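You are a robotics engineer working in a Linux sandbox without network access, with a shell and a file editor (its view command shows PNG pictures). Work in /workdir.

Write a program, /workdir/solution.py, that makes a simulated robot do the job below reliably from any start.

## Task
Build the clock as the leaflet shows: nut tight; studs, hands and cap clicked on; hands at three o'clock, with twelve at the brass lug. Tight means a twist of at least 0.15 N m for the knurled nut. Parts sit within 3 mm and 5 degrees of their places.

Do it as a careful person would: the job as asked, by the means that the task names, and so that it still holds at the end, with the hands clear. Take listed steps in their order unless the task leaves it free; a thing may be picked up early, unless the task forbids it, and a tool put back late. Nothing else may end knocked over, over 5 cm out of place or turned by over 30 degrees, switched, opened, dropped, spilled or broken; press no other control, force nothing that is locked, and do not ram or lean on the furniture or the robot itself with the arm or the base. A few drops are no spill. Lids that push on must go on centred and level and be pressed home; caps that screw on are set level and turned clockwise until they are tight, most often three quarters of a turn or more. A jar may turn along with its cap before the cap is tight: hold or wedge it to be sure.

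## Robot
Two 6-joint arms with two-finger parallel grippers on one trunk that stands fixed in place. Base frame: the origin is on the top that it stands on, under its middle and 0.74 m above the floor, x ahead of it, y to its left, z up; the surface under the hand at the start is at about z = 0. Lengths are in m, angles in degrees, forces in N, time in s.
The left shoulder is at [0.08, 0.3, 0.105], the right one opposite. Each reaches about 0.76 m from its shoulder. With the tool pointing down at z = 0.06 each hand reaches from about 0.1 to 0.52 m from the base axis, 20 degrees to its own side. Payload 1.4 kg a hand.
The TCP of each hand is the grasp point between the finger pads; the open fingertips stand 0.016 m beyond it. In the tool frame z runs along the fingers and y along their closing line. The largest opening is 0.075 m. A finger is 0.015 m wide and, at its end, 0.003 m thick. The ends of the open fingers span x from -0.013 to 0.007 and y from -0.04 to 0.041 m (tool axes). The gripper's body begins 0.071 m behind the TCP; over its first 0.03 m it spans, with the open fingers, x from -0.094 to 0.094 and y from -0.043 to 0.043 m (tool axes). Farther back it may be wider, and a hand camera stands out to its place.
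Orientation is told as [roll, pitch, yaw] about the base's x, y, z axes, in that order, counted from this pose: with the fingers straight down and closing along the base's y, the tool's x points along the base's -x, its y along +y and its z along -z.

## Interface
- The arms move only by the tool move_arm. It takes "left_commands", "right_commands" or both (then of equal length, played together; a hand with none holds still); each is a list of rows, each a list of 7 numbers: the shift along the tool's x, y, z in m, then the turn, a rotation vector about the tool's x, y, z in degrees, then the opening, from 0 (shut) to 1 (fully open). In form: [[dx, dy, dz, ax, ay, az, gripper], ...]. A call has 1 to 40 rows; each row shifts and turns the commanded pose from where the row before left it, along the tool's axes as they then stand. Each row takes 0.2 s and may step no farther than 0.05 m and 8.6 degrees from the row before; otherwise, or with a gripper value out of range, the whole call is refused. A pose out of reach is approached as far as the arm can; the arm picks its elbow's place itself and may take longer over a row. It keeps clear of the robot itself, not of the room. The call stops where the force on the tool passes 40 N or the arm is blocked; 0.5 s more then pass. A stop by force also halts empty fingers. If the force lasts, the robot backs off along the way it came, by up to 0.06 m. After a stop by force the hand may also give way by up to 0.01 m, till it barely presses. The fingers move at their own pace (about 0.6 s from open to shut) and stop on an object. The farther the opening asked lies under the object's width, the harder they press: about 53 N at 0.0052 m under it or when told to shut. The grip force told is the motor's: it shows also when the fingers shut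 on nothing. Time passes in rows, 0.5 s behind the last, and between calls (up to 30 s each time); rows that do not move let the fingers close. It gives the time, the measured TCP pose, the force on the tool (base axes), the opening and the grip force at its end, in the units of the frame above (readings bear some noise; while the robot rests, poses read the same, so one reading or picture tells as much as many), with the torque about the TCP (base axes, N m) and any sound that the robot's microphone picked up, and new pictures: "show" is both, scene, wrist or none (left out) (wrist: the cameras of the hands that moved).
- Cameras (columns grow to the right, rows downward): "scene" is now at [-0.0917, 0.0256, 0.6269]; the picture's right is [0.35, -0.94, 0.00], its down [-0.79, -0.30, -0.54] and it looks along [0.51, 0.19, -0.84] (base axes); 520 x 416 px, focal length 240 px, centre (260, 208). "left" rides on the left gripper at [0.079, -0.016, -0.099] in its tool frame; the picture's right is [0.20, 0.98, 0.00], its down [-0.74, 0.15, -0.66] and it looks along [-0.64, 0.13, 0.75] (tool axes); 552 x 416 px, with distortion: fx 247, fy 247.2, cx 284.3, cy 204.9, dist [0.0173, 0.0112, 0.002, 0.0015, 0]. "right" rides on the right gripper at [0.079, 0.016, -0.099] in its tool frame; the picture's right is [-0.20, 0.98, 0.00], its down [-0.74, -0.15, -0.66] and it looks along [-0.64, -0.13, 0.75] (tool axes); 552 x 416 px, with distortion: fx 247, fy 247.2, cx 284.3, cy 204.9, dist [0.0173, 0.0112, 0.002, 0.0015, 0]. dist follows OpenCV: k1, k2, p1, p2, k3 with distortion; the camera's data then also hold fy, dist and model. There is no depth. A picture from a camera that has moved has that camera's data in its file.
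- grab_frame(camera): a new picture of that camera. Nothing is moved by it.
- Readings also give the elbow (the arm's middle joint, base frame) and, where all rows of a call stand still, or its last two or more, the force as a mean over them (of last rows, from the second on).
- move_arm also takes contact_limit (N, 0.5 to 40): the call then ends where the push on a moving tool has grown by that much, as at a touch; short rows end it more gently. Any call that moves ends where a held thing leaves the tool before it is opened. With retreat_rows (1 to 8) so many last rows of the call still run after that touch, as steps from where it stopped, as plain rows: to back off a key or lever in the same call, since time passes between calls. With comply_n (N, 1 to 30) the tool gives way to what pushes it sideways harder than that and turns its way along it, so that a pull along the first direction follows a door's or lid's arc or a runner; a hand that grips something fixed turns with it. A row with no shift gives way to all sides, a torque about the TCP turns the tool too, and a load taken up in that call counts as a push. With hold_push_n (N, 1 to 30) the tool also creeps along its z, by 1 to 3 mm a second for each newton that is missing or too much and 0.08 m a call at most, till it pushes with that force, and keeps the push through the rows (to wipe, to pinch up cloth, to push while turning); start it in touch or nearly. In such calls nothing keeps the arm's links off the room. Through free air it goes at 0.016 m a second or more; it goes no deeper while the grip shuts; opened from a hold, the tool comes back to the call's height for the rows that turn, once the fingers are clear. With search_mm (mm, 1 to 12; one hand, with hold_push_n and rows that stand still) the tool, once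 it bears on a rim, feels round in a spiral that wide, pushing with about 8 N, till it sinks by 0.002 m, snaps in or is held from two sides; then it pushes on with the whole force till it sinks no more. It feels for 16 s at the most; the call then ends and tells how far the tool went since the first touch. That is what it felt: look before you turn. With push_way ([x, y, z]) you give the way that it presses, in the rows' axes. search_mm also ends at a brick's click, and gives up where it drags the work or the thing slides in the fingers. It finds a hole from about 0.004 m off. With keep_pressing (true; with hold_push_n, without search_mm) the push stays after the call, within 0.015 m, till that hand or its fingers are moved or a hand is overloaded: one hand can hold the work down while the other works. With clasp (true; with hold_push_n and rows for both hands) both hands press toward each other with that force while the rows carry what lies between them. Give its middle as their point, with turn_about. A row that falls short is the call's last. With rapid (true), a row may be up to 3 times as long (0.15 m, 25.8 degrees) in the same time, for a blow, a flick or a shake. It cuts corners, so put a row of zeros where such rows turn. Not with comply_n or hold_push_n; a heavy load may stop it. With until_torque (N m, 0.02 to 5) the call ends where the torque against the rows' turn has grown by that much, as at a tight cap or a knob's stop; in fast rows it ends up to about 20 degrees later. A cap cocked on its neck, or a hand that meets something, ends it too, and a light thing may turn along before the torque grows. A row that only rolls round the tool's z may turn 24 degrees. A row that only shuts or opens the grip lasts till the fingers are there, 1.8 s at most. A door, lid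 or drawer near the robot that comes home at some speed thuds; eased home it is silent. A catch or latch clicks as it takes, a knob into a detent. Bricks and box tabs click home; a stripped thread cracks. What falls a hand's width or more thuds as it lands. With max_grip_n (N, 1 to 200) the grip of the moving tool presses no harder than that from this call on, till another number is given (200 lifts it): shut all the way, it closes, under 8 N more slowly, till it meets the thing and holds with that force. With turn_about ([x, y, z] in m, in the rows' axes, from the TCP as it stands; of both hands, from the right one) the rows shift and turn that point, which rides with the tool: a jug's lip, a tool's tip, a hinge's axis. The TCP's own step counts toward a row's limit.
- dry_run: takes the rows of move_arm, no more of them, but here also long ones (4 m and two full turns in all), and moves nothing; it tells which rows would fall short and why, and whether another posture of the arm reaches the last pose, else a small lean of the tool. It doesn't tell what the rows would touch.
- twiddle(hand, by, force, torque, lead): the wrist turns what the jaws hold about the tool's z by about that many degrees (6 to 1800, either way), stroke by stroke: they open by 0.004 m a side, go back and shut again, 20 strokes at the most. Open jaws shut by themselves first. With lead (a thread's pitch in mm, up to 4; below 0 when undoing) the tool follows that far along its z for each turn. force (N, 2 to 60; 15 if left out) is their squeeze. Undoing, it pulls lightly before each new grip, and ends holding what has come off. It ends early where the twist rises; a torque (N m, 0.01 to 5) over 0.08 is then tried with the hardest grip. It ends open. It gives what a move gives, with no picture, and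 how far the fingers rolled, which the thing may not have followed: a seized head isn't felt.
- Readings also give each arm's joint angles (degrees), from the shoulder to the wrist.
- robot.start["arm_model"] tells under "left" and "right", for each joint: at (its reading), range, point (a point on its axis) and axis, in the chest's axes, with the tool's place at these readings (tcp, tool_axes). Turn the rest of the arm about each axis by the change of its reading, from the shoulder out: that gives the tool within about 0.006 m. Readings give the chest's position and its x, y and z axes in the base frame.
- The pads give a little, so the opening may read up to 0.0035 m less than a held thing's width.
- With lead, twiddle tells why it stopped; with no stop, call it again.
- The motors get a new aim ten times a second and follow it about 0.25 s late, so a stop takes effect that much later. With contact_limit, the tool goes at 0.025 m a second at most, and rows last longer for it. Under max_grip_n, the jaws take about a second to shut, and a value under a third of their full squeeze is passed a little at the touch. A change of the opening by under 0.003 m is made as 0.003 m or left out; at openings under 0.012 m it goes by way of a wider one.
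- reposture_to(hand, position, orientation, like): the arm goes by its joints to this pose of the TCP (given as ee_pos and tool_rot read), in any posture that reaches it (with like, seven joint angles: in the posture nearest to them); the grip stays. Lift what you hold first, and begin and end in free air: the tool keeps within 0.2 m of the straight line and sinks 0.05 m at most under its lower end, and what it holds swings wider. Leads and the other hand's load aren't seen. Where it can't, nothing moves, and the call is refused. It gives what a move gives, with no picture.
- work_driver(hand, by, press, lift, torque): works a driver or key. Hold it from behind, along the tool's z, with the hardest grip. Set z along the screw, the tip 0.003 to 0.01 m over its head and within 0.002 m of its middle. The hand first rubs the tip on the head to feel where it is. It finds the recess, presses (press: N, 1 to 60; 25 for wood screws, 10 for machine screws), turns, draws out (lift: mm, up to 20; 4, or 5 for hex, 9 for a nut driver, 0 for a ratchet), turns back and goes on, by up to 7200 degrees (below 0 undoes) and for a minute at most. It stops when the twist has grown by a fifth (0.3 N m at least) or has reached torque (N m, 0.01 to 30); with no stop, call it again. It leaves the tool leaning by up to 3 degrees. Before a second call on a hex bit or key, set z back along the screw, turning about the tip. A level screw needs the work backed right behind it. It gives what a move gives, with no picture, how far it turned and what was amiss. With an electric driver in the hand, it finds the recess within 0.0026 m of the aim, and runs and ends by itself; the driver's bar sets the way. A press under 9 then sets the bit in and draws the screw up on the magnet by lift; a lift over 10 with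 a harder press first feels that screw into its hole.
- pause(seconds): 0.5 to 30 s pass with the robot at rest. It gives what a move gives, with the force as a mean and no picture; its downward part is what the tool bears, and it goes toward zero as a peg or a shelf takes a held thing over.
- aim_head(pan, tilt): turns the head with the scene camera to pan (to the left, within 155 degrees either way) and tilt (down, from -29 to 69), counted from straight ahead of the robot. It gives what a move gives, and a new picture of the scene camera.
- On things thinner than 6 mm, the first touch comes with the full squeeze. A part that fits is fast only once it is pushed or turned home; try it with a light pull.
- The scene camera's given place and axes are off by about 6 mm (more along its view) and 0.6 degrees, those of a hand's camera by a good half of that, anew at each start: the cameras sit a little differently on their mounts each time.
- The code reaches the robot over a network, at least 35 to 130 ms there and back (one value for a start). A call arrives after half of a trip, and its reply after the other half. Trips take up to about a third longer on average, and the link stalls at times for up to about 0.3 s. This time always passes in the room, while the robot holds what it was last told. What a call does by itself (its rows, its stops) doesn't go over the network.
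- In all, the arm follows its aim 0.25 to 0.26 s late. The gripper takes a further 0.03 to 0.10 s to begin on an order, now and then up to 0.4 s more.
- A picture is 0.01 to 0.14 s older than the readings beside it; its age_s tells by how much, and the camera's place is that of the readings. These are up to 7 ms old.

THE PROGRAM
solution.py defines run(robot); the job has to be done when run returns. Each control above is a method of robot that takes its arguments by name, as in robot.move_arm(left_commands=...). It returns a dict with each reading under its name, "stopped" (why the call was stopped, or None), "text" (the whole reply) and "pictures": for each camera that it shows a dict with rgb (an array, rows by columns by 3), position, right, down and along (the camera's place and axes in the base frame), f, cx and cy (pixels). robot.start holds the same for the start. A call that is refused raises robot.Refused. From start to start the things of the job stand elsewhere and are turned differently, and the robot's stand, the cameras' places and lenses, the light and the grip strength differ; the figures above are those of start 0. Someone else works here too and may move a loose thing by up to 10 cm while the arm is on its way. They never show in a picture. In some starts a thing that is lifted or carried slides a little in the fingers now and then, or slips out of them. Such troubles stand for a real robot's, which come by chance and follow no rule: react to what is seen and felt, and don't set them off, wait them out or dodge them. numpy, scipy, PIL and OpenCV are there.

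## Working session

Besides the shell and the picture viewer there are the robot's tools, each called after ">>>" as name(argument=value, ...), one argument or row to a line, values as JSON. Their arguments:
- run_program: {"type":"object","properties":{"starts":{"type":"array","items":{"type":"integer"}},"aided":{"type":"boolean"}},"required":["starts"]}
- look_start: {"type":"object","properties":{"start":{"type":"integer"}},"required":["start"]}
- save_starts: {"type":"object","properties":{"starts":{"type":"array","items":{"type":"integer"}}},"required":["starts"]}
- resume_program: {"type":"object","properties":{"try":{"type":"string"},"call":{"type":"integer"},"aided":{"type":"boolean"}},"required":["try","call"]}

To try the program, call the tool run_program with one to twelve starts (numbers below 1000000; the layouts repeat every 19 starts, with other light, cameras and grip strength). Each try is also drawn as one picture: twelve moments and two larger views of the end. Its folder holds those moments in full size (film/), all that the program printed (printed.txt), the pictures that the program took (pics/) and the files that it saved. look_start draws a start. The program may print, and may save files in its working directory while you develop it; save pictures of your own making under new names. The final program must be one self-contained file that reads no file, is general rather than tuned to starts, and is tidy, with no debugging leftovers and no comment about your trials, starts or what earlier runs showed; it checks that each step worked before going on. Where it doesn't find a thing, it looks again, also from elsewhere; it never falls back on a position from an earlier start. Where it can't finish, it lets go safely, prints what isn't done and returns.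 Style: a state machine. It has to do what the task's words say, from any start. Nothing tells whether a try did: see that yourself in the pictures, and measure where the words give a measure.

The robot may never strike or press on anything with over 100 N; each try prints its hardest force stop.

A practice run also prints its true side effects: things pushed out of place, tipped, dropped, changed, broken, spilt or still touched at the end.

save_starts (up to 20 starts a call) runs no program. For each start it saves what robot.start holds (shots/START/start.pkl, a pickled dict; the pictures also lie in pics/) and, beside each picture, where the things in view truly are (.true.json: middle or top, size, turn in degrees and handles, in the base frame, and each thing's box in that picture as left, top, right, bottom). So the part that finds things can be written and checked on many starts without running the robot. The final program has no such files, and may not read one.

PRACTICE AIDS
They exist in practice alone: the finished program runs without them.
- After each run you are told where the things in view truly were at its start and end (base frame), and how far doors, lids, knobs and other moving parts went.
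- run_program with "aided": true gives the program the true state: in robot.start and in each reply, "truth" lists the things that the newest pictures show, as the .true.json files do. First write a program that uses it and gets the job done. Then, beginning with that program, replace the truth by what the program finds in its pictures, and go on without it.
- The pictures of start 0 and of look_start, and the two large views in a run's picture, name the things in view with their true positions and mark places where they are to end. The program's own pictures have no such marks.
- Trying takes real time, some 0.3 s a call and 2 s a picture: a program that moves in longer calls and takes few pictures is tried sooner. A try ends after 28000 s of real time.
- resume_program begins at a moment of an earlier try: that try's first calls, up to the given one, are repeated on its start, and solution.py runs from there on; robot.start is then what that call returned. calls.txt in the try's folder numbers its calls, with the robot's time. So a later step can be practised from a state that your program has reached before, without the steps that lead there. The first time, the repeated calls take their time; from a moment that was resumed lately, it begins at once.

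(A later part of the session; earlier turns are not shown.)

```bash
cd /workdir && cat src/e_bench.py src/f_rig.py
```

```text
# ---------------------------------------------------------------- the work bench: keeping clear, and getting about

POSTS = {**{name: [(0, 0, part.width / 2, 11)] for name, part in PARTS.items()},
         'case': [(0, 0, 73, RIM + 1), (95, 0, 30, 9)] + [(x, y, 5, PIN_TOP + 1) for x, y in PINS],
         'board': [(0, 0, 88, 8)] + [(x, y, 30, 8) for x in (-66, 66) for y in (-58, 58)]
         + [(*part.stock[:2, 3] / MM, 5, 24) for part in PARTS.values() if part.stock is not None],
         'movement': [(-4, 0, 43, 17), (0, 0, 6, 54)], 'face': [(0, 0, 86, 9)], 'washer': [(0, 0, 14, 4)],
         'hour hand': [(x, 0, 8, 7) for x in range(0, 37, 12)], 'minute hand': [(x, 0, 8, 7) for x in range(0, 61, 12)],
         'stand': [(0, 0, 44, STAND_TOP + 1)], 'leaflet': []}
"""Upright cylinders (x, y, radius, top) round each thing."""
GRIP_ROOM = 16 * MM
LAYING_DIP, LAYING_HEIGHT = 9 * DEG, 49 * MM


class Bench:
    """Both arms, and the places of the things on the table."""

    def __init__(self, robot):
        self.robot = robot
        self.left, self.right = Arm(robot, 'left'), Arm(robot, 'right')
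        self.places = {}
        self.fitted = []

    @property
    def case(self):
        return self.places['case']

    def other(self, arm):
        return self.right if arm is self.left else self.left

    def things(self):
        return {**self.places, **{name: self.case @ PARTS[name].seat for name in self.fitted}}

    def posts(self, without=()):
        """Upright cylinders (x, y, radius, top) round the things on the table."""
        return np.array([(*carry(pose, (x * MM, y * MM, 0))[:2], radius * MM, pose[2, 3] + top * MM)
                         for name, pose in self.things().items() if name not in without
                         for x, y, radius, top in POSTS[name]]).reshape(-1, 4)

    def ground(self, point):
        """The height of the flat top under a point."""
        if 'face' in self.fitted and norm((point - self.case[:3, 3])[:2]) < 0.085:
            return FACE_TOP * MM
        x, y, _ = carry(inverse(self.places['board']), point)
        return BOARD_TOP * MM if abs(x) < 0.09 and abs(y) < 0.0815 else 0.0

    def headroom(self, arm, joints):
        """How far the hand and forearm keep from what is tall: the leaflet, the wall and the robot itself."""
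        hand, forearm, upper = arm.hull(joints)
        moving = np.vstack([hand, forearm[:4]])
        trunk = np.array([(0, 0, 0.05, 1), (*arm.pivots[0, :2], 0.065, 0.15),
                          (*self.other(arm).pivots[0, :2], 0.08, 0.2)])
        gaps = [post_gaps(moving, trunk), ball_gaps(hand, upper[1:]), (moving[:, 1] - moving[:, 3] + 0.43).min()]
        if 'leaflet' in self.places:
            x, y, z = carry(inverse(self.places['leaflet']), moving[:, :3]).T
            outside = np.maximum.reduce([0.34 * z - 0.94 * x, abs(y) - 0.21, z - 0.265])
            spare = np.array([12] * 4 + [40] * 2 + [12] * 2 + [40] * 5) * MM
            gaps.append((outside - moving[:, 3] - spare).min())
        return min(gaps)

    def clearance(self, arm, joints, without=()):
        """The same, with the table, the things on it, and the other kit that lies beyond the face's stand."""
        hand = arm.hull(joints).hand
        floor = np.clip(hand[:, 1] + hand[:, 3] - self.places['stand'][1, 3] - 0.095, 0, 0.032)
        return min(self.headroom(arm, joints), post_gaps(hand, self.posts(without)),
                   (hand[:, 2] - hand[:, 3] - floor)[1:].min())

    def ease(self, arm, tools, without=()):
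        """How much room the arm has at these poses, in mm from things or degrees from its joints' limits."""
        least = 15.0
        for tool in tools:
            joints = arm.posture(tool)
            if arm.leeway(joints) < 3 * DEG:
                return -1.0
            least = min(least, 2 * (arm.leeway(joints) / DEG - 3), self.clearance(arm, joints, without) / MM - 2)
        return least

    def aloft(self, arm, tool, height=0.0):
        """A posture with the fingertips at least this high above their place in a pose, leaning out if it is far."""
        tip = tip_of(tool)
        for lean in np.arange(0, 51, 5) * DEG:
            joints = arm.posture(shift(z=max(0, height - tip[2])) @ leaning(tool, arm.bearing(tip), lean))
            if arm.leeway(joints) > 2.5 * DEG:
                return joints
        return None

    def travel(self, arm, tool, hang=0.0):
        """Go to a pose: high enough over what lies on the way, and drawing the arm in to pass what is tall."""
        goal = self.aloft(arm, tool)
        if goal is None:
            raise Setback('the %s hand cannot reach the place' % arm.side)
        way = np.array([tip_of(arm.tool_at(joints)) for joints in np.linspace(arm.joints, goal, 14)])
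        posts = self.posts()
        near = (np.linalg.norm(way[:, None, :2] - posts[:, :2], axis=2) < posts[:, 2] + 0.07).any(0)
        height = posts[near, 3].max(initial=0.03) + hang + 0.016
        first, last = (joints if raised is None else raised for joints, raised in
                       ((arm.joints, self.aloft(arm, arm.tool, height)), (goal, self.aloft(arm, tool, height))))

        def room(via):
            stops = [first, *via, last]
            return min(0, *(self.headroom(arm, joints)
                            for leg in zip(stops, stops[1:]) for joints in np.linspace(*leg, 12)))

        inward = [arm.drawn_in(first), arm.drawn_in(last)]
        via = max(([], inward[:1], inward[1:], inward), key=lambda via: round(room(via), 3))
        log('travel', arm.side, 'via', len(via), 'room', room(via) / MM, 'height', height / MM)
        stops = [first] * int(way[0, 2] < height - 0.004) + via + [last] * int(way[-1, 2] < height - 0.004)
        arm.swing(*stops, goal)

    def park(self, arm):
        yaw, reach = (70 * DEG, 0.25) if arm is self.left else (-5 * DEG, 0.22)
        goal = upright(arm.pivots[0] * [1, 1, 0] + reach * level(yaw) + 0.13 * UP, yaw)
        if norm(arm.tool[:3, 3] - goal[:3, 3]) > 0.03:
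            self.travel(arm, goal)

    def viewpoint(self, arm, point, height, turned=0.0, back=0.0):
        """A pose to look at a point from, the camera turned about it from the arm's bearing; or None."""
        for extra, short in product(np.array([0, 30, -30, 60, -60, 90, -90, 120, -120]) * DEG, (0, 0.04)):
            yaw = arm.bearing(point) + turned + extra
            tool = upright((*(point[:2] - (back + short) * level(yaw)[:2]), height), yaw)
            joints = self.aloft(arm, tool)
            if joints is not None and self.clearance(arm, joints) > 0.004:
                return tool
        return None

    def view(self, arm, point, height, turned, back):
        """A picture of a point from such a viewpoint, or None where the arm cannot get there."""
        tool = self.viewpoint(arm, point, height, turned, back)
        if tool is None:
            return None
        self.park(self.other(arm))
        arm.set_grip(FULL_OPENING, wait=False)
        with suppress(OutOfReach):
            self.travel(arm, tool)
        return arm.look()

    # -- planning

    def grasps(self, arm, name, place, lean=0.0):
        """Tool poses in the frame of a part by which the arm can take it from this place; the movement's spindle."""
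        hold, possible = (21, self.reaches) if name == 'movement' else (PARTS[name].hold, self.can_take)
        for yaw in (0, np.pi) if name in HANDS else arm.bearing(place[:3, 3]) + ROLLS - heading(place):
            grasp = upright((0, 0, hold * MM), yaw, lean)
            if possible(arm, name, place @ grasp):
                yield grasp

    def reaches(self, arm, name, tool):
        return self.ease(arm, [tool, shift(z=0.03) @ tool], [name]) > 1

    def can_take(self, arm, name, tool):
        """Whether the arm reaches a pose, with room for its open fingers right down to the ground."""
        fingers = [(finger.corners[:, None] + finger.corners).reshape(-1, 3) / 2
                   for finger in fingertips(PARTS[name].width * MM + GRIP_ROOM)]
        points = carry(tool, np.vstack(fingers))
        points[:, 2] += self.ground(tip_of(tool)) + 5 * MM - points[:, 2].min()
        return (post_gaps(np.c_[points, np.zeros(len(points))], self.posts([name])) > 3 * MM
                and self.reaches(arm, name, tool))

    def fitting_grasp(self, name, place):
        """The grasp by which the left hand can take a part from this place to its seat, or None."""
        if name not in POINTED:
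            return next(self.grasps(self.left, name, place), None)
        grasp = upright((-4 * MM * (name == 'movement'), 0, PARTS[name].hold * MM), 0)
        return grasp if self.can_take(self.left, name, place @ grasp) else None

    def free_spots(self, name):
        """Places on the table within reach of both hands, the freest first."""
        grid = np.array(list(product(np.arange(0.12, 0.45, 0.005), np.arange(-0.2, 0.2, 0.005), [0])))
        posts = self.posts([name])
        room = (np.linalg.norm(grid[:, None, :2] - posts[:, :2], axis=2) - posts[:, 2]).min(1)
        reach = np.maximum(*(np.linalg.norm((grid - arm.pivots[0])[:, :2], axis=1) - most
                             for arm, most in ((self.left, 0.41), (self.right, 0.44))))
        merit = np.minimum(room, 0.075) + 0.15 * np.minimum(np.linalg.norm(grid, axis=1), 0.25) - (reach > 0)
        for _ in range(4):
            spot = grid[merit.argmax()]
            merit[np.linalg.norm(grid - spot, axis=1) < 0.025] = -1
            yield spot

    def handover_place(self, arm, name, grasp):
        """Where the arm can put a part down so that the left hand can take it on to its seat, or None."""
        posts = self.posts([name])
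        outline = np.vstack([solid.corners for solid in PARTS[name].model])
        for spot in self.free_spots(name):
            for roll in ROLLS:
                place = frame(spot) @ turn(z=arm.bearing(spot) + roll - heading(grasp @ frame(axes=TOOL_DOWN)))
                if (post_gaps(np.c_[carry(place, outline), np.zeros(len(outline))], posts) > 0.012
                        and self.can_take(arm, name, place @ grasp) and self.fitting_grasp(name, place) is not None):
                    return place
        return None

    def plan_pick(self, name):
        """The arm and grasp to take a part with, and where to put it down if it cannot go straight to its seat."""
        place = self.places[name]
        grasp = self.fitting_grasp(name, place)
        if grasp is not None:
            return self.left, grasp, None
        for lean, arm in product(np.array([0, 10, -10, 20, -20, 28, 36, 45]) * DEG, (self.right, self.left)):
            for grasp in self.grasps(arm, name, place, lean):
                handover = self.handover_place(arm, name, grasp)
                if handover is not None:
                    return arm, grasp, handover
        raise Setback('the %s lies out of reach' % name)

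    def plan_face(self, attempt):
        """How to carry the face by its rim: the arm, its side, its yaw and dip there, and its yaw at the case.
        Every second attempt comes from another side, where there is one."""
        face, plans = self.places['face'], []
        turned = wrap(heading(self.case) - heading(face), np.pi / 2)
        for arm, side, yaw in product((self.right, self.left), (1, -1), np.arange(-120, 141, 3) * DEG):
            laying = rim_pinch(self.case @ shift(z=LAYING_HEIGHT + 0.012), yaw + turned, LAYING_DIP, side)
            room = self.ease(arm, [laying, laying @ shift(z=-0.03), shift(z=0.045) @ laying], ['case', 'face'])
            for dip in np.array([14, 19, 24, 28, 33, 38]) * DEG if room > 0 else ():
                pinch = rim_pinch(face, yaw, dip, side)
                raised, before = rim_raised(face, yaw, dip, side), pinch @ shift(z=-0.035)
                tools = [pinch, before, raised, shift(z=0.07) @ before, shift(z=0.06) @ raised]
                ease = min(room, self.ease(arm, tools, ['face', 'stand']))
                if ease > 0:
                    plans.append((dip / DEG - ease, (arm, side, yaw, dip, yaw + turned)))
        log('face plans', [(round(c), p[0].side, p[1], *np.degrees(p[2:]).round().astype(int).tolist()) for c, p in sorted(plans, key=lambda plan: plan[0])[:4]])
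        if not plans:
            raise Setback('no hand can carry the face to the case')
        distinct = []
        for _, plan in sorted(plans, key=lambda each: each[0]):
            if all(plan[:2] != other[:2] or abs(plan[2] - other[2]) > 14 * DEG for other in distinct):
                distinct.append(plan)
        return distinct[attempt // 2 % len(distinct)]

    def plan_push(self, tips, yaw):
        """An arm, and its poses with the back of a finger at these points, facing along yaw."""
        for lean, arm, side in product(np.arange(0, 41, 8) * DEG, (self.left, self.right), (1, -1)):
            tools = [leaning(upright(tip, yaw + side * np.pi / 2), arm.bearing(tip), lean) for tip in tips]
            if self.ease(arm, tools, ['face', 'case']) > 0:
                return arm, tools
        raise Setback('no hand gets to the rim of the face')

    def watching(self, arm, point):
        """A pose from which the arm can watch the other one work at a point."""
        busy = np.vstack(self.other(arm).hull(self.other(arm).joints))
        for back, turned in product((0.04, 0.07, 0.1), ROLLS[:7]):
            yaw = arm.bearing(point) + turned
            tool = upright(point - back * level(yaw) + 0.145 * UP, yaw)
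            joints = self.aloft(arm, tool)
            if (joints is not None and self.clearance(arm, joints) > 0.004
                    and ball_gaps(np.vstack(arm.hull(joints)), busy) > 0.025):
                return tool
        raise Setback('the %s hand has no room to watch' % arm.side)


# ---------------------------------------------------------------- the bench as the cameras see it

UNSURE = np.array([10, 10, 6, 2, 2, 3]) * POSE_UNITS
KNOWN = np.array([5, 5, 3, 0.8, 0.8, 2]) * POSE_UNITS
LYING = np.array([8, 8, 0.3, 0.1, 0.1, 6]) * POSE_UNITS
FALLEN = np.array([10, 10, 10, 12, 12, 6]) * POSE_UNITS
SLID = np.array([4, 0.7, 4, 0.05, 0.05, 0.05]) * POSE_UNITS
SLID_AND_TURNED = np.array([4, 0.7, 4, 0.5, 6, 1.5]) * POSE_UNITS
STEADY = 0.2 * POSE_UNITS
SHIFTED = np.array([1, 1, 0.01, 0.01, 0.01, 0.01]) * POSE_UNITS
STOCKED_BOARD = BOARD + [solid for name in HANDS for solid in placed(PARTS[name].model, PARTS[name].stock)]


def fit_face(picture, guess, spread, reach, span=8):
    """The face: first its disc, then the turn at which its four holes show."""
    disc = fit_model(picture, FACE[:1] + FACE[5:], guess, spread, reach)
    holes = recognise(picture, untraced(FACE[:1]) + FACE[1:5], turnings(disc.pose, 2, span), SHIFTED, 2)
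    fit = fit_model(picture, FACE, frame(disc.pose[:3, 3], holes.pose[:3, :3]), spread)
    log('face', disc.quality, holes.quality, fit.quality, pp(fit.pose), near('face', fit.pose))
    return fit._replace(quality=min(fit.quality, 2 * holes.quality))


def fit_movement(picture, guess):
    """The movement: flat on the table, unless it fits much better at some height or tilt."""
    flat = recognise(picture, MOVEMENT, turnings(guess, 10), LYING * 2, 40)
    guesses = [shift(z=height * MM) @ each for height in (8, 20) for each in turnings(guess, 10)]
    fallen = fit_model(picture, MOVEMENT, recognise(picture, MOVEMENT, guesses, FALLEN, 40, 'floor').pose, FALLEN,
                       ground='floor')
    log('movement', flat.quality, fallen.quality, pp(fallen.pose))
    askew = fallen.quality > flat.quality + 0.1 and (tilt(fallen.pose) > 5 * DEG or fallen.pose[2, 3] > 6 * MM)
    return fallen if askew else flat._replace(pose=levelled(flat.pose))


def fit_before(picture, model, guess, spread, reach, scenery):
    """Fit a model that stands out against other solids, which are given in the base frame."""
    return fit_model(picture, untraced(placed(scenery, inverse(guess))) + model, guess, spread, reach)


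class Rig(Bench):
    """Finds things, and learns from them how the arms' readings are off."""

    def __init__(self, robot):
        super().__init__(robot)
        self.calibration = Calibration([self.left, self.right])
        self.fingers_seen = set()

    def scan(self, pan):
        """Likely places of the large things, by the head camera."""
        for arm in (self.left, self.right):
            self.park(arm)
        picture = Picture(self.robot.aim_head(pan=pan, tilt=58)['pictures']['scene'])
        for arm in (self.left, self.right):
            picture.cover += [ball[:3] + ball[3] * block(-1, 1, -1, 1, -1, 1) / MM
                              for ball in chain(*arm.hull(arm.joints))]
            picture.cover.append(arm.pivots[0] * [1, 1, 0] + block(-60, 55, -110, 110, 0, 30))
        picture.cover.append(np.vstack([cylinder(55, 0, 20), block(-200, 0, -45, 45, 0, 1)]))
        found = {name: find_outline(picture, *how) for name, how in OUTLINES.items()}
        log('scan', {name: [(round(score, 2), *(pose[:2, 3] / MM).round().tolist()) for score, pose in some[:2]] for name, some in found.items()})
        return {name: [pose @ at(0, 0, STAND_TOP * (name == 'face')) for score, pose in some if score > 0.2]
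                for name, some in found.items()}

    def see_fingers(self, arm, picture):
        cover, picture.cover = picture.cover, picture.cover[:-2]
        fit = fit_model(picture, fingertips(arm.opening), arm.tool, [4, 4, 4, 0.05, 0.05, 0.05] * POSE_UNITS, reach=16)
        picture.cover = cover
        log('fingers', arm.side, fit.quality, difference(arm.tool, fit.pose)[:3] / MM)
        if fit.quality > 0.75 and self.calibration.saw_fingers(arm, picture, fit):
            self.fingers_seen.add(arm.side)

    def see_mark(self, arm, picture, name, fit):
        """Take in a fit of the case or the board."""
        log('mark', arm.side, name, fit.quality, difference(self.places[name], fit.pose) / POSE_UNITS)
        if fit.quality < 0.55:
            return False
        taken = self.calibration.saw_mark(arm, name, picture, fit)
        self.places.update({mark: self.calibration.mark(mark) for mark in self.calibration.marks})
        log('   taken', taken, pp(self.places[name]), near(name, self.places[name]))
        return taken

    def walk_round(self, arm, name, views):
        """Pictures of the case or the board from several sides. They also show where the fingers are."""
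        pictures = []
        for turned, height, back in views:
            picture = self.view(arm, self.places[name][:3, 3], height, turned * DEG, back)
            if picture is not None:
                self.see_fingers(arm, picture)
                pictures.append(picture)
        return pictures

    def identify(self, arm, name, pictures):
        """Find out which way round the case or the board lies, by the picture that shows it best."""
        guess, model = self.places[name], CASE if name == 'case' else STOCKED_BOARD
        guesses = turnings(guess, 5) if name == 'case' else [each for quarter in turnings(guess, 90)
                                                             for each in turnings(quarter, 3, 6)]
        fits = [recognise(arm.locate(picture), model, guesses, UNSURE, 45) for picture in pictures]
        log('identify', name, [(round(fit.quality, 2), round(heading(fit.pose) / DEG)) for fit in fits], near(name, guess))
        best = max(fits, key=lambda fit: fit.quality, default=None)
        if best is None or best.quality < 0.65:
            raise Setback('the %s is not to be made out' % name)
        self.calibration.add_mark(name, best.pose)
        self.places[name] = self.calibration.mark(name)

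    def study(self, arm, name, pictures):
        """Learn from pictures of the case or the board; tells in how many of them it was seen."""
        seen = 0
        for picture in pictures:
            fit = fit_model(arm.locate(picture), CASE if name == 'case' else BOARD, self.places[name], UNSURE, 30)
            seen += self.see_mark(arm, picture, name, fit)
        return seen

    def scenery(self):
        """What may lie behind a part in a picture, in the base frame."""
        return placed(BOARD, self.places['board']) + placed(clock(self.fitted), self.case)

    def see_board(self, picture):
        """The board's pose by this picture, or None."""
        fit = fit_model(picture, BOARD, self.places['board'], UNSURE, 30)
        log('board', fit.quality, fit.count, difference(self.places['board'], fit.pose) / POSE_UNITS)
        return fit.pose if fit.quality > 0.75 else None

    def see_part(self, picture, name, guess, reach, least=0.42):
        """Where a part lies that is expected at a pose, or None."""
        scenery = placed(self.scenery(), frame((guess - self.places.get(name, guess))[:3, 3]))
        fit = fit_before(picture, PARTS[name].model, guess, LYING, reach, scenery)
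        log('see', name, fit.quality, fit.count, difference(guess, fit.pose) / POSE_UNITS, near(name, fit.pose))
        if fit.quality < least or fit.count < 8:
            return None
        turned = heading(fit.pose) - heading(guess) if name in POINTED else 0.0
        return frame((*fit.pose[:2, 3], guess[2, 3])) @ turn(z=turned) @ frame(axes=guess[:3, :3])

    def views(self, point, height, turns=(0,)):
        """Pictures of a place from these sides, each by the nearer hand that can show it."""
        arms = sorted((self.left, self.right), key=lambda arm: norm(point - arm.pivots[0]) + 0.1 * (arm is self.right))
        for turned in turns:
            for arm in arms:
                picture = self.view(arm, point, height, turned * DEG, 0.01)
                if picture is not None:
                    yield picture
                    break

    def spot(self, picture, name, around, radius):
        """Where a picture shows the colour and outline of a small part, away from the other things; best first."""
        posts = self.posts([name])
        found = [(score, pose) for ground in np.array([0, BOARD_TOP, FACE_TOP]) * MM
                 for score, pose in find_part(picture, name, ground, around, radius)
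                 if score > 0.33 and self.ground(pose[:3, 3]) == ground
                 and post_gaps(np.array([(*pose[:2, 3], ground + 2 * MM, 0)]), posts) > 0]
        log('spot', name, [(round(score, 2), *(pose[:3, 3] / MM).round().tolist()) for score, pose in found], near(name, frame(around)))
        return [pose for _, pose in sorted(found, key=lambda each: -each[0])]

    def confirm(self, name, guess):
        """The place of a small part by a close look at where it seems to lie, or None."""
        for picture in self.views(guess[:3, 3], guess[2, 3] + 0.06):
            for closer in self.spot(picture, name, guess[:3, 3], 0.02)[:1]:
                place = self.see_part(picture, name, closer, 8)
                if place is not None and coverage(picture, PARTS[name].model, place) > 0.45:
                    return place
        return None

    def search(self, name, around):
        """Where a small part lies, by views of the place where it was last and then of the whole bench; or None."""
        bench = [(x, y, 0) for y in (0, 0.2, -0.2, 0.4) for x in (0.22, 0.42)] + [(0.07, 0.13, 0), (0.07, -0.13, 0)]
        for point, turns in [(around * [1, 1, 0], (0, 75, -75)), *((np.array(each), (0,)) for each in bench)]:
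            for picture in self.views(point, 0.13, turns):
                for guess in self.spot(picture, name, point, 0.15)[:2]:
                    place = self.confirm(name, guess)
                    if place is not None:
                        return place
        return None

    def see_clock(self, picture, hidden=()):
        """The case's pose by a picture of it and all that is on it, partly behind solids given in the base frame."""
        model = clock(self.fitted) + untraced(placed(hidden, inverse(self.case)))
        fit = fit_model(picture, model, self.case, KNOWN, 10)
        log('clock', fit.quality, difference(self.case, fit.pose) / POSE_UNITS, near('case', fit.pose))
        if fit.quality < 0.5:
            raise Setback('the clock is not to be seen where it stood')
        return fit

    def see_seated(self, picture, name):
        """How a part on the clock is shifted and turned from its seat; None if the picture does not show it there."""
        part = PARTS[name]
        others = [each for each in self.fitted if each != name]
        case = self.see_clock(picture, placed(part.model, self.case @ part.seat)).pose
        seat = case @ part.seat
        fit = max((fit_before(picture, part.model, guess, LYING, 8, placed(clock(others), case))
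                   for guess in (turnings(seat, 8, 40) if name in HANDS else [seat])), key=lambda each: each.quality)
        covered = fit.quality - 0.15 if name in POINTED else coverage(picture, part.model, seat)
        log('inspect', name, fit.quality, covered, difference(seat, fit.pose) / POSE_UNITS, near(name, fit.pose))
        if covered < 0.45:
            return None
        return difference(seat, fit.pose) * (fit.quality > 0.6)

    def follow_case(self, picture, fit):
        self.calibration.loosen('case')
        self.see_mark(self.left, picture, 'case', fit)

    def seat_by_picture(self, picture, name, case, hidden):
        """A part's seat in the case's frame, moved to where the spindle or the pin shows."""
        seat = PARTS[name].seat
        if name == 'movement':
            return seat
        model = [solid._replace(traced=solid.traced and np.abs(solid.corners - seat[:3, 3])[:, :2].max() < 0.013
                                and solid.paint != 'hole') for solid in clock(self.fitted)]
        fit = fit_model(picture, model + untraced(placed(hidden, inverse(case))), case, SHIFTED)
        log('seat', fit.quality, fit.count, difference(case, fit.pose)[:2] / MM)
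        sound = fit.quality > 0.65 and norm(difference(case, fit.pose)[:2]) < MM
        return inverse(case) @ fit.pose @ seat if sound else seat
```

>>> run_program(
  starts=[100,101,102,103,104,105,106,107,108,109,110,111],
)

```text
start 100: the program ran to its end; ended at 880 s after 606 calls; force stops 0; side effects: none; picture: runs/047_start100/film.png
truly, at the start (base frame, m): clock movement middle [0.492, -0.046, 0.027], turned 103.0 degrees; poured clock face middle [0.242, 0.386, 0.034], turned -89.0 degrees; washer middle [0.312, 0.004, 0.018], turned -100.0 degrees; knurled nut middle [0.302, -0.055, 0.019], turned -100.0 degrees; hour hand middle [0.272, 0.004, 0.019], turned -100.0 degrees; minute hand middle [0.218, -0.071, 0.019], turned -10.0 degrees; clock case middle [0.357, 0.15, 0.021], turned -90.0 degrees; long frame rail middle [0.332, 0.505, 0.011], turned 0.0 degrees; clock leaflet middle [0.659, 0.202, 0.133], turned -88.0 degrees; short frame rail middle [0.332, 0.554, 0.011], turned 0.0 degrees; peg board middle [0.244, -0.045, 0.01], turned -100.0 degrees; long frame rail middle [0.332, 0.603, 0.011], turned 0.0 degrees; short frame rail middle [0.332, 0.652, 0.011], turned 0.0 degrees
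truly, at the end (base frame, m): poured clock face middle [0.336, 0.152, 0.03], turned -91.0 degrees; washer middle [0.336, 0.152, 0.035], turned -102.0 degrees; knurled nut middle [0.337, 0.152, 0.04], turned -84.0 degrees; hour stud middle [0.401, 0.15, 0.04], turned -60.0 degrees; hour stud middle [0.335, 0.088, 0.04], turned -68.0 degrees; hour stud middle [0.273, 0.153, 0.04], turned -62.0 degrees; hour stud middle [0.338, 0.216, 0.04], turned -42.0 degrees; hour hand middle [0.336, 0.135, 0.048], turned -92.0 degrees; minute hand middle [0.367, 0.151, 0.054], turned -92.0 degrees; centre cap middle [0.337, 0.152, 0.063], turned 39.0 degrees; drying puck middle [0.242, 0.383, 0.015], turned -109.0 degrees; long frame rail middle [0.332, 0.505, 0.011], turned 0.0 degrees; short frame rail middle [0.332, 0.554, 0.011], turned 0.0 degrees; long frame rail middle [0.332, 0.603, 0.011], turned 0.0 degrees; short frame rail middle [0.332, 0.652, 0.011], turned 0.0 degrees; peg board middle [0.243, -0.045, 0.01], turned -100.0 degrees
The clock is built.

start 101: the program ran to its end; ended at 1002 s after 694 calls; force stops 0; side effects: none; picture: runs/047_start101/film.png
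truly, at the start (base frame, m): clock movement middle [0.467, -0.094, 0.027], turned -7.0 degrees; poured clock face middle [0.386, 0.338, 0.034], turned -80.0 degrees; washer middle [0.274, -0.035, 0.018], turned -82.0 degrees; knurled nut middle [0.282, -0.095, 0.019], turned -82.0 degrees; hour hand middle [0.235, -0.047, 0.019], turned -82.0 degrees; minute hand middle [0.207, -0.135, 0.019], turned 8.0 degrees; drying puck middle [0.386, 0.338, 0.015], turned -100.0 degrees; clock case middle [0.357, 0.15, 0.021], turned -90.0 degrees; long frame rail middle [0.332, 0.505, 0.011], turned 0.0 degrees; short frame rail middle [0.332, 0.554, 0.011], turned 0.0 degrees; peg board middle [0.224, -0.102, 0.01], turned -82.0 degrees; clock leaflet middle [0.617, 0.073, 0.133], turned -90.0 degrees; long frame rail middle [0.332, 0.603, 0.011], turned 0.0 degrees; short frame rail middle [0.332, 0.652, 0.011], turned 0.0 degrees
truly, at the end (base frame, m): poured clock face middle [0.336, 0.152, 0.03], turned -91.0 degrees; washer middle [0.336, 0.151, 0.035], turned -55.0 degrees; knurled nut middle [0.337, 0.152, 0.04], turned -1.0 degrees; hour stud middle [0.401, 0.15, 0.04], turned -32.0 degrees; hour stud middle [0.335, 0.088, 0.04], turned -44.0 degrees; hour stud middle [0.273, 0.153, 0.04], turned 4.0 degrees; hour stud middle [0.338, 0.216, 0.04], turned 13.0 degrees; hour hand middle [0.336, 0.135, 0.048], turned -93.0 degrees; minute hand middle [0.367, 0.151, 0.054], turned -92.0 degrees; centre cap middle [0.337, 0.152, 0.063], turned -13.0 degrees; short frame rail middle [0.332, 0.554, 0.011], turned 0.0 degrees; long frame rail middle [0.332, 0.505, 0.011], turned 0.0 degrees; long frame rail middle [0.332, 0.603, 0.011], turned 0.0 degrees; short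 frame rail middle [0.332, 0.652, 0.011], turned 0.0 degrees; peg board middle [0.223, -0.102, 0.01], turned -82.0 degrees; drying puck middle [0.385, 0.333, 0.015], turned -99.0 degrees
The clock is built.

start 102: the program ran to its end; ended at 1178 s after 759 calls; force stops 0; side effects: none; picture: runs/047_start102/film.png
truly, at the start (base frame, m): clock movement middle [0.408, -0.195, 0.027], turned -5.0 degrees; poured clock face middle [0.22, 0.245, 0.034], turned -78.0 degrees; washer middle [0.314, -0.177, 0.018], turned -117.0 degrees; knurled nut middle [0.287, -0.231, 0.019], turned -117.0 degrees; hour hand middle [0.275, -0.166, 0.019], turned -117.0 degrees; minute hand middle [0.202, -0.222, 0.019], turned -27.0 degrees; long frame rail middle [0.282, 0.405, 0.011], turned 0.0 degrees; clock leaflet middle [0.529, 0.122, 0.133], turned -90.0 degrees; peg board middle [0.235, -0.205, 0.01], turned -117.0 degrees; short frame rail middle [0.282, 0.454, 0.011], turned 0.0 degrees; long frame rail middle [0.282, 0.503, 0.011], turned 0.0 degrees; clock case middle [0.307, 0.05, 0.021], turned -90.0 degrees; short frame rail middle [0.282, 0.552, 0.011], turned 0.0 degrees
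truly, at the end (base frame, m): poured clock face middle [0.288, 0.052, 0.03], turned -91.0 degrees; washer middle [0.288, 0.052, 0.035], turned -41.0 degrees; knurled nut middle [0.288, 0.051, 0.04], turned -40.0 degrees; hour stud middle [0.287, -0.013, 0.04], turned 9.0 degrees; hour stud middle [0.224, 0.052, 0.04], turned -29.0 degrees; hour stud middle [0.289, 0.115, 0.04], turned 12.0 degrees; hour hand middle [0.287, 0.034, 0.048], turned -92.0 degrees; minute hand middle [0.318, 0.051, 0.054], turned -91.0 degrees; centre cap middle [0.288, 0.051, 0.063], turned -24.0 degrees; short frame rail middle [0.282, 0.552, 0.011], turned 0.0 degrees; peg board middle [0.234, -0.204, 0.01], turned -117.0 degrees; long frame rail middle [0.282, 0.503, 0.011], turned 0.0 degrees; short frame rail middle [0.282, 0.454, 0.011], turned 0.0 degrees; long frame rail middle [0.282, 0.405, 0.011], turned 0.0 degrees; back board middle [0.282, 0.73, 0.016], turned -90.0 degrees; drying puck middle [0.22, 0.245, 0.015], turned -98.0 degrees
The clock is built.

start 103: the program ran to its end; ended at 1107 s after 745 calls; force stops 0; side effects: none; picture: runs/047_start103/film.png
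truly, at the start (base frame, m): clock movement middle [0.478, -0.108, 0.027], turned -165.0 degrees; poured clock face middle [0.219, 0.314, 0.034], turned -91.0 degrees; washer middle [0.316, -0.089, 0.018], turned -96.0 degrees; knurled nut middle [0.31, -0.149, 0.019], turned -96.0 degrees; hour stud middle [0.183, -0.201, 0.022], turned -96.0 degrees; hour hand middle [0.276, -0.092, 0.019], turned -96.0 degrees; minute hand middle [0.227, -0.17, 0.019], turned -6.0 degrees; clock leaflet middle [0.569, 0.187, 0.133], turned -102.0 degrees; long frame rail middle [0.282, 0.455, 0.011], turned 0.0 degrees; peg board middle [0.252, -0.142, 0.01], turned -96.0 degrees; clock case middle [0.307, 0.1, 0.021], turned -90.0 degrees; short frame rail middle [0.282, 0.504, 0.011], turned 0.0 degrees; long frame rail middle [0.282, 0.553, 0.011], turned 0.0 degrees; short frame rail middle [0.282, 0.602, 0.011], turned 0.0 degrees
truly, at the end (base frame, m): poured clock face middle [0.286, 0.103, 0.03], turned -91.0 degrees; washer middle [0.285, 0.102, 0.035], turned -174.0 degrees; knurled nut middle [0.286, 0.102, 0.04], turned -13.0 degrees; hour stud middle [0.35, 0.1, 0.04], turned -61.0 degrees; hour stud middle [0.285, 0.038, 0.04], turned -39.0 degrees; hour stud middle [0.222, 0.104, 0.04], turned 32.0 degrees; hour stud middle [0.288, 0.166, 0.04], turned 16.0 degrees; hour hand middle [0.285, 0.085, 0.048], turned -92.0 degrees; minute hand middle [0.316, 0.102, 0.054], turned -91.0 degrees; centre cap middle [0.286, 0.102, 0.063], turned -22.0 degrees; long frame rail middle [0.282, 0.553, 0.011], turned 0.0 degrees; short frame rail middle [0.282, 0.504, 0.011], turned 0.0 degrees; short frame rail middle [0.282, 0.602, 0.011], turned 0.0 degrees; long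 frame rail middle [0.282, 0.455, 0.011], turned 0.0 degrees; peg board middle [0.25, -0.142, 0.01], turned -96.0 degrees; drying puck middle [0.219, 0.311, 0.015], turned -110.0 degrees
The clock is built.

start 104: the program ran to its end; ended at 974 s after 698 calls; force stops 0; side effects: none; picture: runs/047_start104/film.png
truly, at the start (base frame, m): clock movement middle [0.305, -0.196, 0.027], turned -59.0 degrees; poured clock face middle [0.317, 0.363, 0.034], turned -100.0 degrees; washer middle [0.417, 0.023, 0.018], turned -86.0 degrees; knurled nut middle [0.421, -0.036, 0.019], turned -86.0 degrees; hour hand middle [0.378, 0.014, 0.019], turned -86.0 degrees; minute hand middle [0.343, -0.072, 0.019], turned 4.0 degrees; centre cap middle [0.425, -0.096, 0.021], turned -86.0 degrees; drying puck middle [0.317, 0.363, 0.015], turned -120.0 degrees; clock case middle [0.357, 0.15, 0.021], turned -90.0 degrees; long frame rail middle [0.332, 0.505, 0.011], turned 0.0 degrees; clock leaflet middle [0.651, 0.251, 0.133], turned -98.0 degrees; peg board middle [0.363, -0.04, 0.01], turned -86.0 degrees; short frame rail middle [0.332, 0.554, 0.011], turned 0.0 degrees; long frame rail middle [0.332, 0.603, 0.011], turned 0.0 degrees; short frame rail middle [0.332, 0.652, 0.011], turned 0.0 degrees
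truly, at the end (base frame, m): poured clock face middle [0.337, 0.151, 0.03], turned -92.0 degrees; washer middle [0.337, 0.152, 0.035], turned -98.0 degrees; knurled nut middle [0.337, 0.152, 0.04], turned -13.0 degrees; hour stud middle [0.401, 0.15, 0.04], turned -60.0 degrees; hour stud middle [0.336, 0.088, 0.04], turned -69.0 degrees; hour stud middle [0.273, 0.153, 0.04], turned -19.0 degrees; hour stud middle [0.338, 0.216, 0.04], turned 62.0 degrees; hour hand middle [0.336, 0.135, 0.048], turned -91.0 degrees; minute hand middle [0.367, 0.151, 0.054], turned -91.0 degrees; centre cap middle [0.337, 0.152, 0.063], turned -18.0 degrees; long frame rail middle [0.332, 0.505, 0.011], turned 0.0 degrees; short frame rail middle [0.332, 0.554, 0.011], turned 0.0 degrees; long frame rail middle [0.332, 0.603, 0.011], turned 0.0 degrees; short frame rail middle [0.332, 0.652, 0.011], turned 0.0 degrees; drying puck middle [0.317, 0.363, 0.015], turned -120.0 degrees; peg board middle [0.363, -0.04, 0.01], turned -86.0 degrees
The clock is built.

start 105: the program ran to its end; ended at 1184 s after 806 calls; force stops 0; side effects: none; picture: runs/047_start105/film.png
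truly, at the start (base frame, m): clock movement middle [0.148, 0.034, 0.027], turned 43.0 degrees; poured clock face middle [0.25, 0.294, 0.034], turned -105.0 degrees; washer middle [0.432, -0.13, 0.018], turned -95.0 degrees; knurled nut middle [0.427, -0.189, 0.019], turned -95.0 degrees; hour hand middle [0.392, -0.133, 0.019], turned -95.0 degrees; minute hand middle [0.344, -0.212, 0.019], turned -5.0 degrees; centre cap middle [0.421, -0.249, 0.021], turned -95.0 degrees; peg board middle [0.368, -0.184, 0.01], turned -95.0 degrees; long frame rail middle [0.332, 0.455, 0.011], turned 0.0 degrees; clock case middle [0.357, 0.1, 0.021], turned -90.0 degrees; short frame rail middle [0.332, 0.504, 0.011], turned 0.0 degrees; clock leaflet middle [0.615, 0.147, 0.133], turned -79.0 degrees; long frame rail middle [0.332, 0.553, 0.011], turned 0.0 degrees; short frame rail middle [0.332, 0.602, 0.011], turned 0.0 degrees
truly, at the end (base frame, m): poured clock face middle [0.336, 0.102, 0.03], turned -91.0 degrees; washer middle [0.336, 0.102, 0.035], turned -34.0 degrees; knurled nut middle [0.337, 0.102, 0.04], turned -42.0 degrees; hour stud middle [0.401, 0.1, 0.04], turned 38.0 degrees; hour stud middle [0.335, 0.038, 0.04], turned -52.0 degrees; hour stud middle [0.273, 0.103, 0.04], turned -42.0 degrees; hour stud middle [0.338, 0.166, 0.04], turned -17.0 degrees; hour hand middle [0.336, 0.085, 0.048], turned -93.0 degrees; minute hand middle [0.367, 0.101, 0.054], turned -91.0 degrees; centre cap middle [0.337, 0.102, 0.063], turned -23.0 degrees; peg board middle [0.368, -0.184, 0.01], turned -95.0 degrees; long frame rail middle [0.332, 0.553, 0.011], turned 0.0 degrees; short frame rail middle [0.332, 0.504, 0.011], turned 0.0 degrees; short frame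 rail middle [0.332, 0.602, 0.011], turned 0.0 degrees; long frame rail middle [0.332, 0.455, 0.011], turned 0.0 degrees; drying puck middle [0.25, 0.294, 0.015], turned -125.0 degrees
The clock is built.

start 106: the program ran to its end; ended at 1086 s after 781 calls; force stops 0; side effects: none; picture: runs/047_start106/film.png
truly, at the start (base frame, m): clock movement middle [0.5, 0.004, 0.027], turned 25.0 degrees; poured clock face middle [0.387, 0.367, 0.034], turned -99.0 degrees; washer middle [0.354, -0.009, 0.018], turned -71.0 degrees; knurled nut middle [0.373, -0.066, 0.019], turned -71.0 degrees; hour hand middle [0.318, -0.029, 0.019], turned -71.0 degrees; minute hand middle [0.308, -0.12, 0.019], turned 19.0 degrees; centre cap middle [0.393, -0.122, 0.021], turned -71.0 degrees; drying puck middle [0.387, 0.367, 0.015], turned -119.0 degrees; clock case middle [0.357, 0.15, 0.021], turned -90.0 degrees; long frame rail middle [0.332, 0.505, 0.011], turned 0.0 degrees; peg board middle [0.318, -0.085, 0.01], turned -71.0 degrees; short frame rail middle [0.332, 0.554, 0.011], turned 0.0 degrees; long frame rail middle [0.332, 0.603, 0.011], turned 0.0 degrees; clock leaflet middle [0.67, 0.08, 0.133], turned -93.0 degrees; short frame rail middle [0.332, 0.652, 0.011], turned 0.0 degrees
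truly, at the end (base frame, m): poured clock face middle [0.336, 0.152, 0.03], turned -91.0 degrees; washer middle [0.337, 0.152, 0.035], turned -52.0 degrees; knurled nut middle [0.337, 0.152, 0.04], turned 28.0 degrees; hour stud middle [0.401, 0.15, 0.04], turned -33.0 degrees; hour stud middle [0.336, 0.088, 0.04], turned -46.0 degrees; hour stud middle [0.273, 0.153, 0.04], turned 47.0 degrees; hour stud middle [0.338, 0.216, 0.04], turned -4.0 degrees; hour hand middle [0.336, 0.135, 0.048], turned -92.0 degrees; minute hand middle [0.367, 0.151, 0.054], turned -92.0 degrees; centre cap middle [0.337, 0.152, 0.063], turned 3.0 degrees; short frame rail middle [0.332, 0.554, 0.011], turned 0.0 degrees; long frame rail middle [0.332, 0.505, 0.011], turned 0.0 degrees; long frame rail middle [0.332, 0.603, 0.011], turned 0.0 degrees; short frame rail middle [0.332, 0.652, 0.011], turned 0.0 degrees; peg board middle [0.317, -0.085, 0.01], turned -71.0 degrees; drying puck middle [0.387, 0.365, 0.015], turned -118.0 degrees
The clock is built.

start 107: the program ran to its end; ended at 1013 s after 746 calls; force stops 0; side effects: none; picture: runs/047_start107/film.png
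truly, at the start (base frame, m): clock movement middle [0.444, 0.02, 0.027], turned 175.0 degrees; poured clock face middle [0.256, 0.348, 0.034], turned -70.0 degrees; washer middle [0.197, 0.004, 0.018], turned -58.0 degrees; knurled nut middle [0.229, -0.047, 0.019], turned -58.0 degrees; hour stud middle [0.093, -0.056, 0.022], turned -58.0 degrees; hour stud middle [0.116, -0.093, 0.022], turned -58.0 degrees; hour stud middle [0.14, -0.13, 0.022], turned -58.0 degrees; hour stud middle [0.164, -0.167, 0.022], turned -58.0 degrees; hour hand middle [0.167, -0.024, 0.019], turned -58.0 degrees; minute hand middle [0.178, -0.115, 0.019], turned 32.0 degrees; clock case middle [0.357, 0.15, 0.021], turned -90.0 degrees; long frame rail middle [0.332, 0.505, 0.011], turned 0.0 degrees; clock leaflet middle [0.628, 0.201, 0.133], turned -86.0 degrees; short frame rail middle [0.332, 0.554, 0.011], turned 0.0 degrees; long frame rail middle [0.332, 0.603, 0.011], turned 0.0 degrees; peg board middle [0.18, -0.078, 0.01], turned -58.0 degrees
truly, at the end (base frame, m): poured clock face middle [0.337, 0.152, 0.03], turned -91.0 degrees; washer middle [0.337, 0.153, 0.035], turned -21.0 degrees; knurled nut middle [0.337, 0.152, 0.04], turned -36.0 degrees; hour stud middle [0.401, 0.15, 0.04], turned -101.0 degrees; hour stud middle [0.336, 0.087, 0.04], turned -12.0 degrees; hour stud middle [0.273, 0.153, 0.04], turned -45.0 degrees; hour stud middle [0.338, 0.215, 0.04], turned 1.0 degrees; hour hand middle [0.337, 0.135, 0.048], turned -91.0 degrees; minute hand middle [0.367, 0.151, 0.054], turned -91.0 degrees; centre cap middle [0.337, 0.152, 0.063], turned 38.0 degrees; long frame rail middle [0.332, 0.505, 0.011], turned 0.0 degrees; short frame rail middle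 [0.332, 0.554, 0.011], turned 0.0 degrees; long frame rail middle [0.332, 0.603, 0.011], turned 0.0 degrees; drying puck middle [0.256, 0.348, 0.015], turned -90.0 degrees; short frame rail middle [0.332, 0.652, 0.011], turned 0.0 degrees; peg board middle [0.18, -0.079, 0.01], turned -58.0 degrees
The clock is built.

start 108: the program ran to its end; ended at 964 s after 683 calls; force stops 0; side effects: none; picture: runs/047_start108/film.png
truly, at the start (base frame, m): clock movement middle [0.272, -0.272, 0.027], turned 63.0 degrees; poured clock face middle [0.375, 0.345, 0.034], turned -79.0 degrees; washer middle [0.373, 0.004, 0.018], turned -98.0 degrees; knurled nut middle [0.364, -0.056, 0.019], turned -98.0 degrees; hour hand middle [0.332, 0.002, 0.019], turned -98.0 degrees; minute hand middle [0.281, -0.074, 0.019], turned -8.0 degrees; centre cap middle [0.356, -0.115, 0.021], turned -98.0 degrees; drying puck middle [0.375, 0.345, 0.015], turned -99.0 degrees; clock case middle [0.357, 0.15, 0.021], turned -90.0 degrees; clock leaflet middle [0.615, 0.265, 0.133], turned -89.0 degrees; long frame rail middle [0.332, 0.505, 0.011], turned 0.0 degrees; short frame rail middle [0.332, 0.554, 0.011], turned 0.0 degrees; peg board middle [0.306, -0.048, 0.01], turned -98.0 degrees; long frame rail middle [0.332, 0.603, 0.011], turned 0.0 degrees; short frame rail middle [0.332, 0.652, 0.011], turned 0.0 degrees
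truly, at the end (base frame, m): poured clock face middle [0.338, 0.152, 0.03], turned -91.0 degrees; washer middle [0.337, 0.151, 0.035], turned -161.0 degrees; knurled nut middle [0.338, 0.152, 0.04], turned -85.0 degrees; hour stud middle [0.401, 0.15, 0.04], turned -66.0 degrees; hour stud middle [0.336, 0.087, 0.04], turned -74.0 degrees; hour stud middle [0.273, 0.153, 0.04], turned -69.0 degrees; hour stud middle [0.339, 0.215, 0.04], turned 43.0 degrees; hour hand middle [0.338, 0.135, 0.048], turned -91.0 degrees; minute hand middle [0.368, 0.151, 0.054], turned -91.0 degrees; centre cap middle [0.338, 0.152, 0.063], turned -16.0 degrees; short frame rail middle [0.332, 0.554, 0.011], turned 0.0 degrees; long frame rail middle [0.332, 0.505, 0.011], turned 0.0 degrees; long frame rail middle [0.332, 0.603, 0.011], turned 0.0 degrees; short frame rail middle [0.332, 0.652, 0.011], turned 0.0 degrees; peg board middle [0.306, -0.048, 0.01], turned -98.0 degrees; drying puck middle [0.372, 0.339, 0.015], turned -99.0 degrees
The clock is built.

start 109: the program ran to its end; ended at 983 s after 660 calls; force stops 0; side effects: none; picture: runs/047_start109/film.png
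truly, at the start (base frame, m): clock movement middle [0.476, 0.007, 0.027], turned 138.0 degrees; poured clock face middle [0.328, 0.367, 0.034], turned -105.0 degrees; washer middle [0.307, 0.006, 0.018], turned -74.0 degrees; knurled nut middle [0.324, -0.052, 0.019], turned -74.0 degrees; hour hand middle [0.271, -0.012, 0.019], turned -74.0 degrees; minute hand middle [0.255, -0.103, 0.019], turned 16.0 degrees; drying puck middle [0.328, 0.367, 0.015], turned -125.0 degrees; clock case middle [0.357, 0.15, 0.021], turned -90.0 degrees; long frame rail middle [0.332, 0.505, 0.011], turned 0.0 degrees; short frame rail middle [0.332, 0.554, 0.011], turned 0.0 degrees; peg board middle [0.268, -0.068, 0.01], turned -74.0 degrees; long frame rail middle [0.332, 0.603, 0.011], turned 0.0 degrees; short frame rail middle [0.332, 0.652, 0.011], turned 0.0 degrees; clock leaflet middle [0.666, 0.025, 0.133], turned -88.0 degrees
truly, at the end (base frame, m): poured clock face middle [0.337, 0.152, 0.03], turned -91.0 degrees; washer middle [0.336, 0.153, 0.035], turned -43.0 degrees; knurled nut middle [0.336, 0.152, 0.04], turned -15.0 degrees; hour stud middle [0.4, 0.15, 0.04], turned -30.0 degrees; hour stud middle [0.335, 0.088, 0.04], turned -42.0 degrees; hour stud middle [0.273, 0.153, 0.04], turned 25.0 degrees; hour stud middle [0.338, 0.216, 0.04], turned -47.0 degrees; hour hand middle [0.336, 0.135, 0.048], turned -92.0 degrees; minute hand middle [0.366, 0.151, 0.054], turned -91.0 degrees; centre cap middle [0.336, 0.152, 0.063], turned -50.0 degrees; long frame rail middle [0.332, 0.505, 0.011], turned 0.0 degrees; short frame rail middle [0.332, 0.554, 0.011], turned 0.0 degrees; long frame rail middle [0.332, 0.603, 0.011], turned 0.0 degrees; short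 frame rail middle [0.332, 0.652, 0.011], turned 0.0 degrees; drying puck middle [0.328, 0.367, 0.015], turned -125.0 degrees; peg board middle [0.267, -0.068, 0.01], turned -74.0 degrees
The clock is built.

start 110: the program ran to its end; ended at 986 s after 668 calls; force stops 0; side effects: none; picture: runs/047_start110/film.png
truly, at the start (base frame, m): clock movement middle [0.163, -0.226, 0.027], turned 16.0 degrees; poured clock face middle [0.283, 0.364, 0.034], turned -103.0 degrees; washer middle [0.329, -0.009, 0.018], turned -102.0 degrees; knurled nut middle [0.317, -0.068, 0.019], turned -102.0 degrees; hour hand middle [0.289, -0.008, 0.019], turned -102.0 degrees; minute hand middle [0.233, -0.081, 0.019], turned -12.0 degrees; clock case middle [0.307, 0.15, 0.021], turned -90.0 degrees; long frame rail middle [0.282, 0.505, 0.011], turned 0.0 degrees; clock leaflet middle [0.563, 0.092, 0.133], turned -81.0 degrees; short frame rail middle [0.282, 0.554, 0.011], turned 0.0 degrees; peg board middle [0.26, -0.056, 0.01], turned -102.0 degrees; long frame rail middle [0.282, 0.603, 0.011], turned 0.0 degrees; short frame rail middle [0.282, 0.652, 0.011], turned 0.0 degrees
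truly, at the end (base frame, m): poured clock face middle [0.287, 0.152, 0.03], turned -91.0 degrees; washer middle [0.287, 0.152, 0.035], turned -76.0 degrees; knurled nut middle [0.287, 0.152, 0.04], turned -35.0 degrees; hour stud middle [0.352, 0.15, 0.04], turned -65.0 degrees; hour stud middle [0.287, 0.087, 0.04], turned -78.0 degrees; hour stud middle [0.224, 0.152, 0.04], turned -73.0 degrees; hour stud middle [0.289, 0.215, 0.04], turned -48.0 degrees; hour hand middle [0.287, 0.135, 0.048], turned -91.0 degrees; minute hand middle [0.317, 0.151, 0.054], turned -91.0 degrees; centre cap middle [0.287, 0.152, 0.063], turned -34.0 degrees; long frame rail middle [0.282, 0.505, 0.011], turned 0.0 degrees; short frame rail middle [0.282, 0.554, 0.011], turned 0.0 degrees; long frame rail middle [0.282, 0.603, 0.011], turned 0.0 degrees; short frame rail middle [0.282, 0.652, 0.011], turned 0.0 degrees; drying puck middle [0.283, 0.36, 0.015], turned -123.0 degrees; peg board middle [0.259, -0.056, 0.01], turned -101.0 degrees
The clock is built.

start 111: the program ran to its end; ended at 979 s after 698 calls; force stops 0; side effects: none; picture: runs/047_start111/film.png
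truly, at the start (base frame, m): clock movement middle [0.417, -0.027, 0.027], turned 163.0 degrees; poured clock face middle [0.372, 0.354, 0.034], turned -61.0 degrees; washer middle [0.268, -0.036, 0.018], turned -60.0 degrees; knurled nut middle [0.298, -0.088, 0.019], turned -60.0 degrees; hour stud middle [0.161, -0.09, 0.022], turned -60.0 degrees; hour stud middle [0.183, -0.128, 0.022], turned -60.0 degrees; hour stud middle [0.205, -0.166, 0.022], turned -60.0 degrees; hour stud middle [0.226, -0.205, 0.022], turned -60.0 degrees; hour hand middle [0.237, -0.062, 0.019], turned -60.0 degrees; minute hand middle [0.243, -0.153, 0.019], turned 30.0 degrees; drying puck middle [0.372, 0.354, 0.015], turned -81.0 degrees; clock case middle [0.357, 0.15, 0.021], turned -90.0 degrees; long frame rail middle [0.332, 0.505, 0.011], turned 0.0 degrees; peg board middle [0.247, -0.117, 0.01], turned -60.0 degrees; short frame rail middle [0.332, 0.554, 0.011], turned 0.0 degrees; clock leaflet middle [0.62, 0.068, 0.133], turned -92.0 degrees
truly, at the end (base frame, m): poured clock face middle [0.338, 0.151, 0.03], turned -91.0 degrees; washer middle [0.338, 0.151, 0.035], turned -7.0 degrees; knurled nut middle [0.338, 0.151, 0.04], turned 29.0 degrees; hour stud middle [0.402, 0.15, 0.04], turned -8.0 degrees; hour stud middle [0.337, 0.087, 0.04], turned 36.0 degrees; hour stud middle [0.274, 0.152, 0.04], turned -21.0 degrees; hour stud middle [0.339, 0.215, 0.04], turned 9.0 degrees; hour hand middle [0.338, 0.134, 0.048], turned -91.0 degrees; minute hand middle [0.368, 0.151, 0.054], turned -91.0 degrees; centre cap middle [0.338, 0.151, 0.063], turned -3.0 degrees; long frame rail middle [0.332, 0.505, 0.011], turned 0.0 degrees; short frame rail middle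 [0.332, 0.554, 0.011], turned 0.0 degrees; long frame rail middle [0.332, 0.603, 0.011], turned 0.0 degrees; peg board middle [0.247, -0.117, 0.01], turned -60.0 degrees; short frame rail middle [0.332, 0.652, 0.011], turned 0.0 degrees; drying puck middle [0.371, 0.35, 0.015], turned -80.0 degrees
The clock is built.
```

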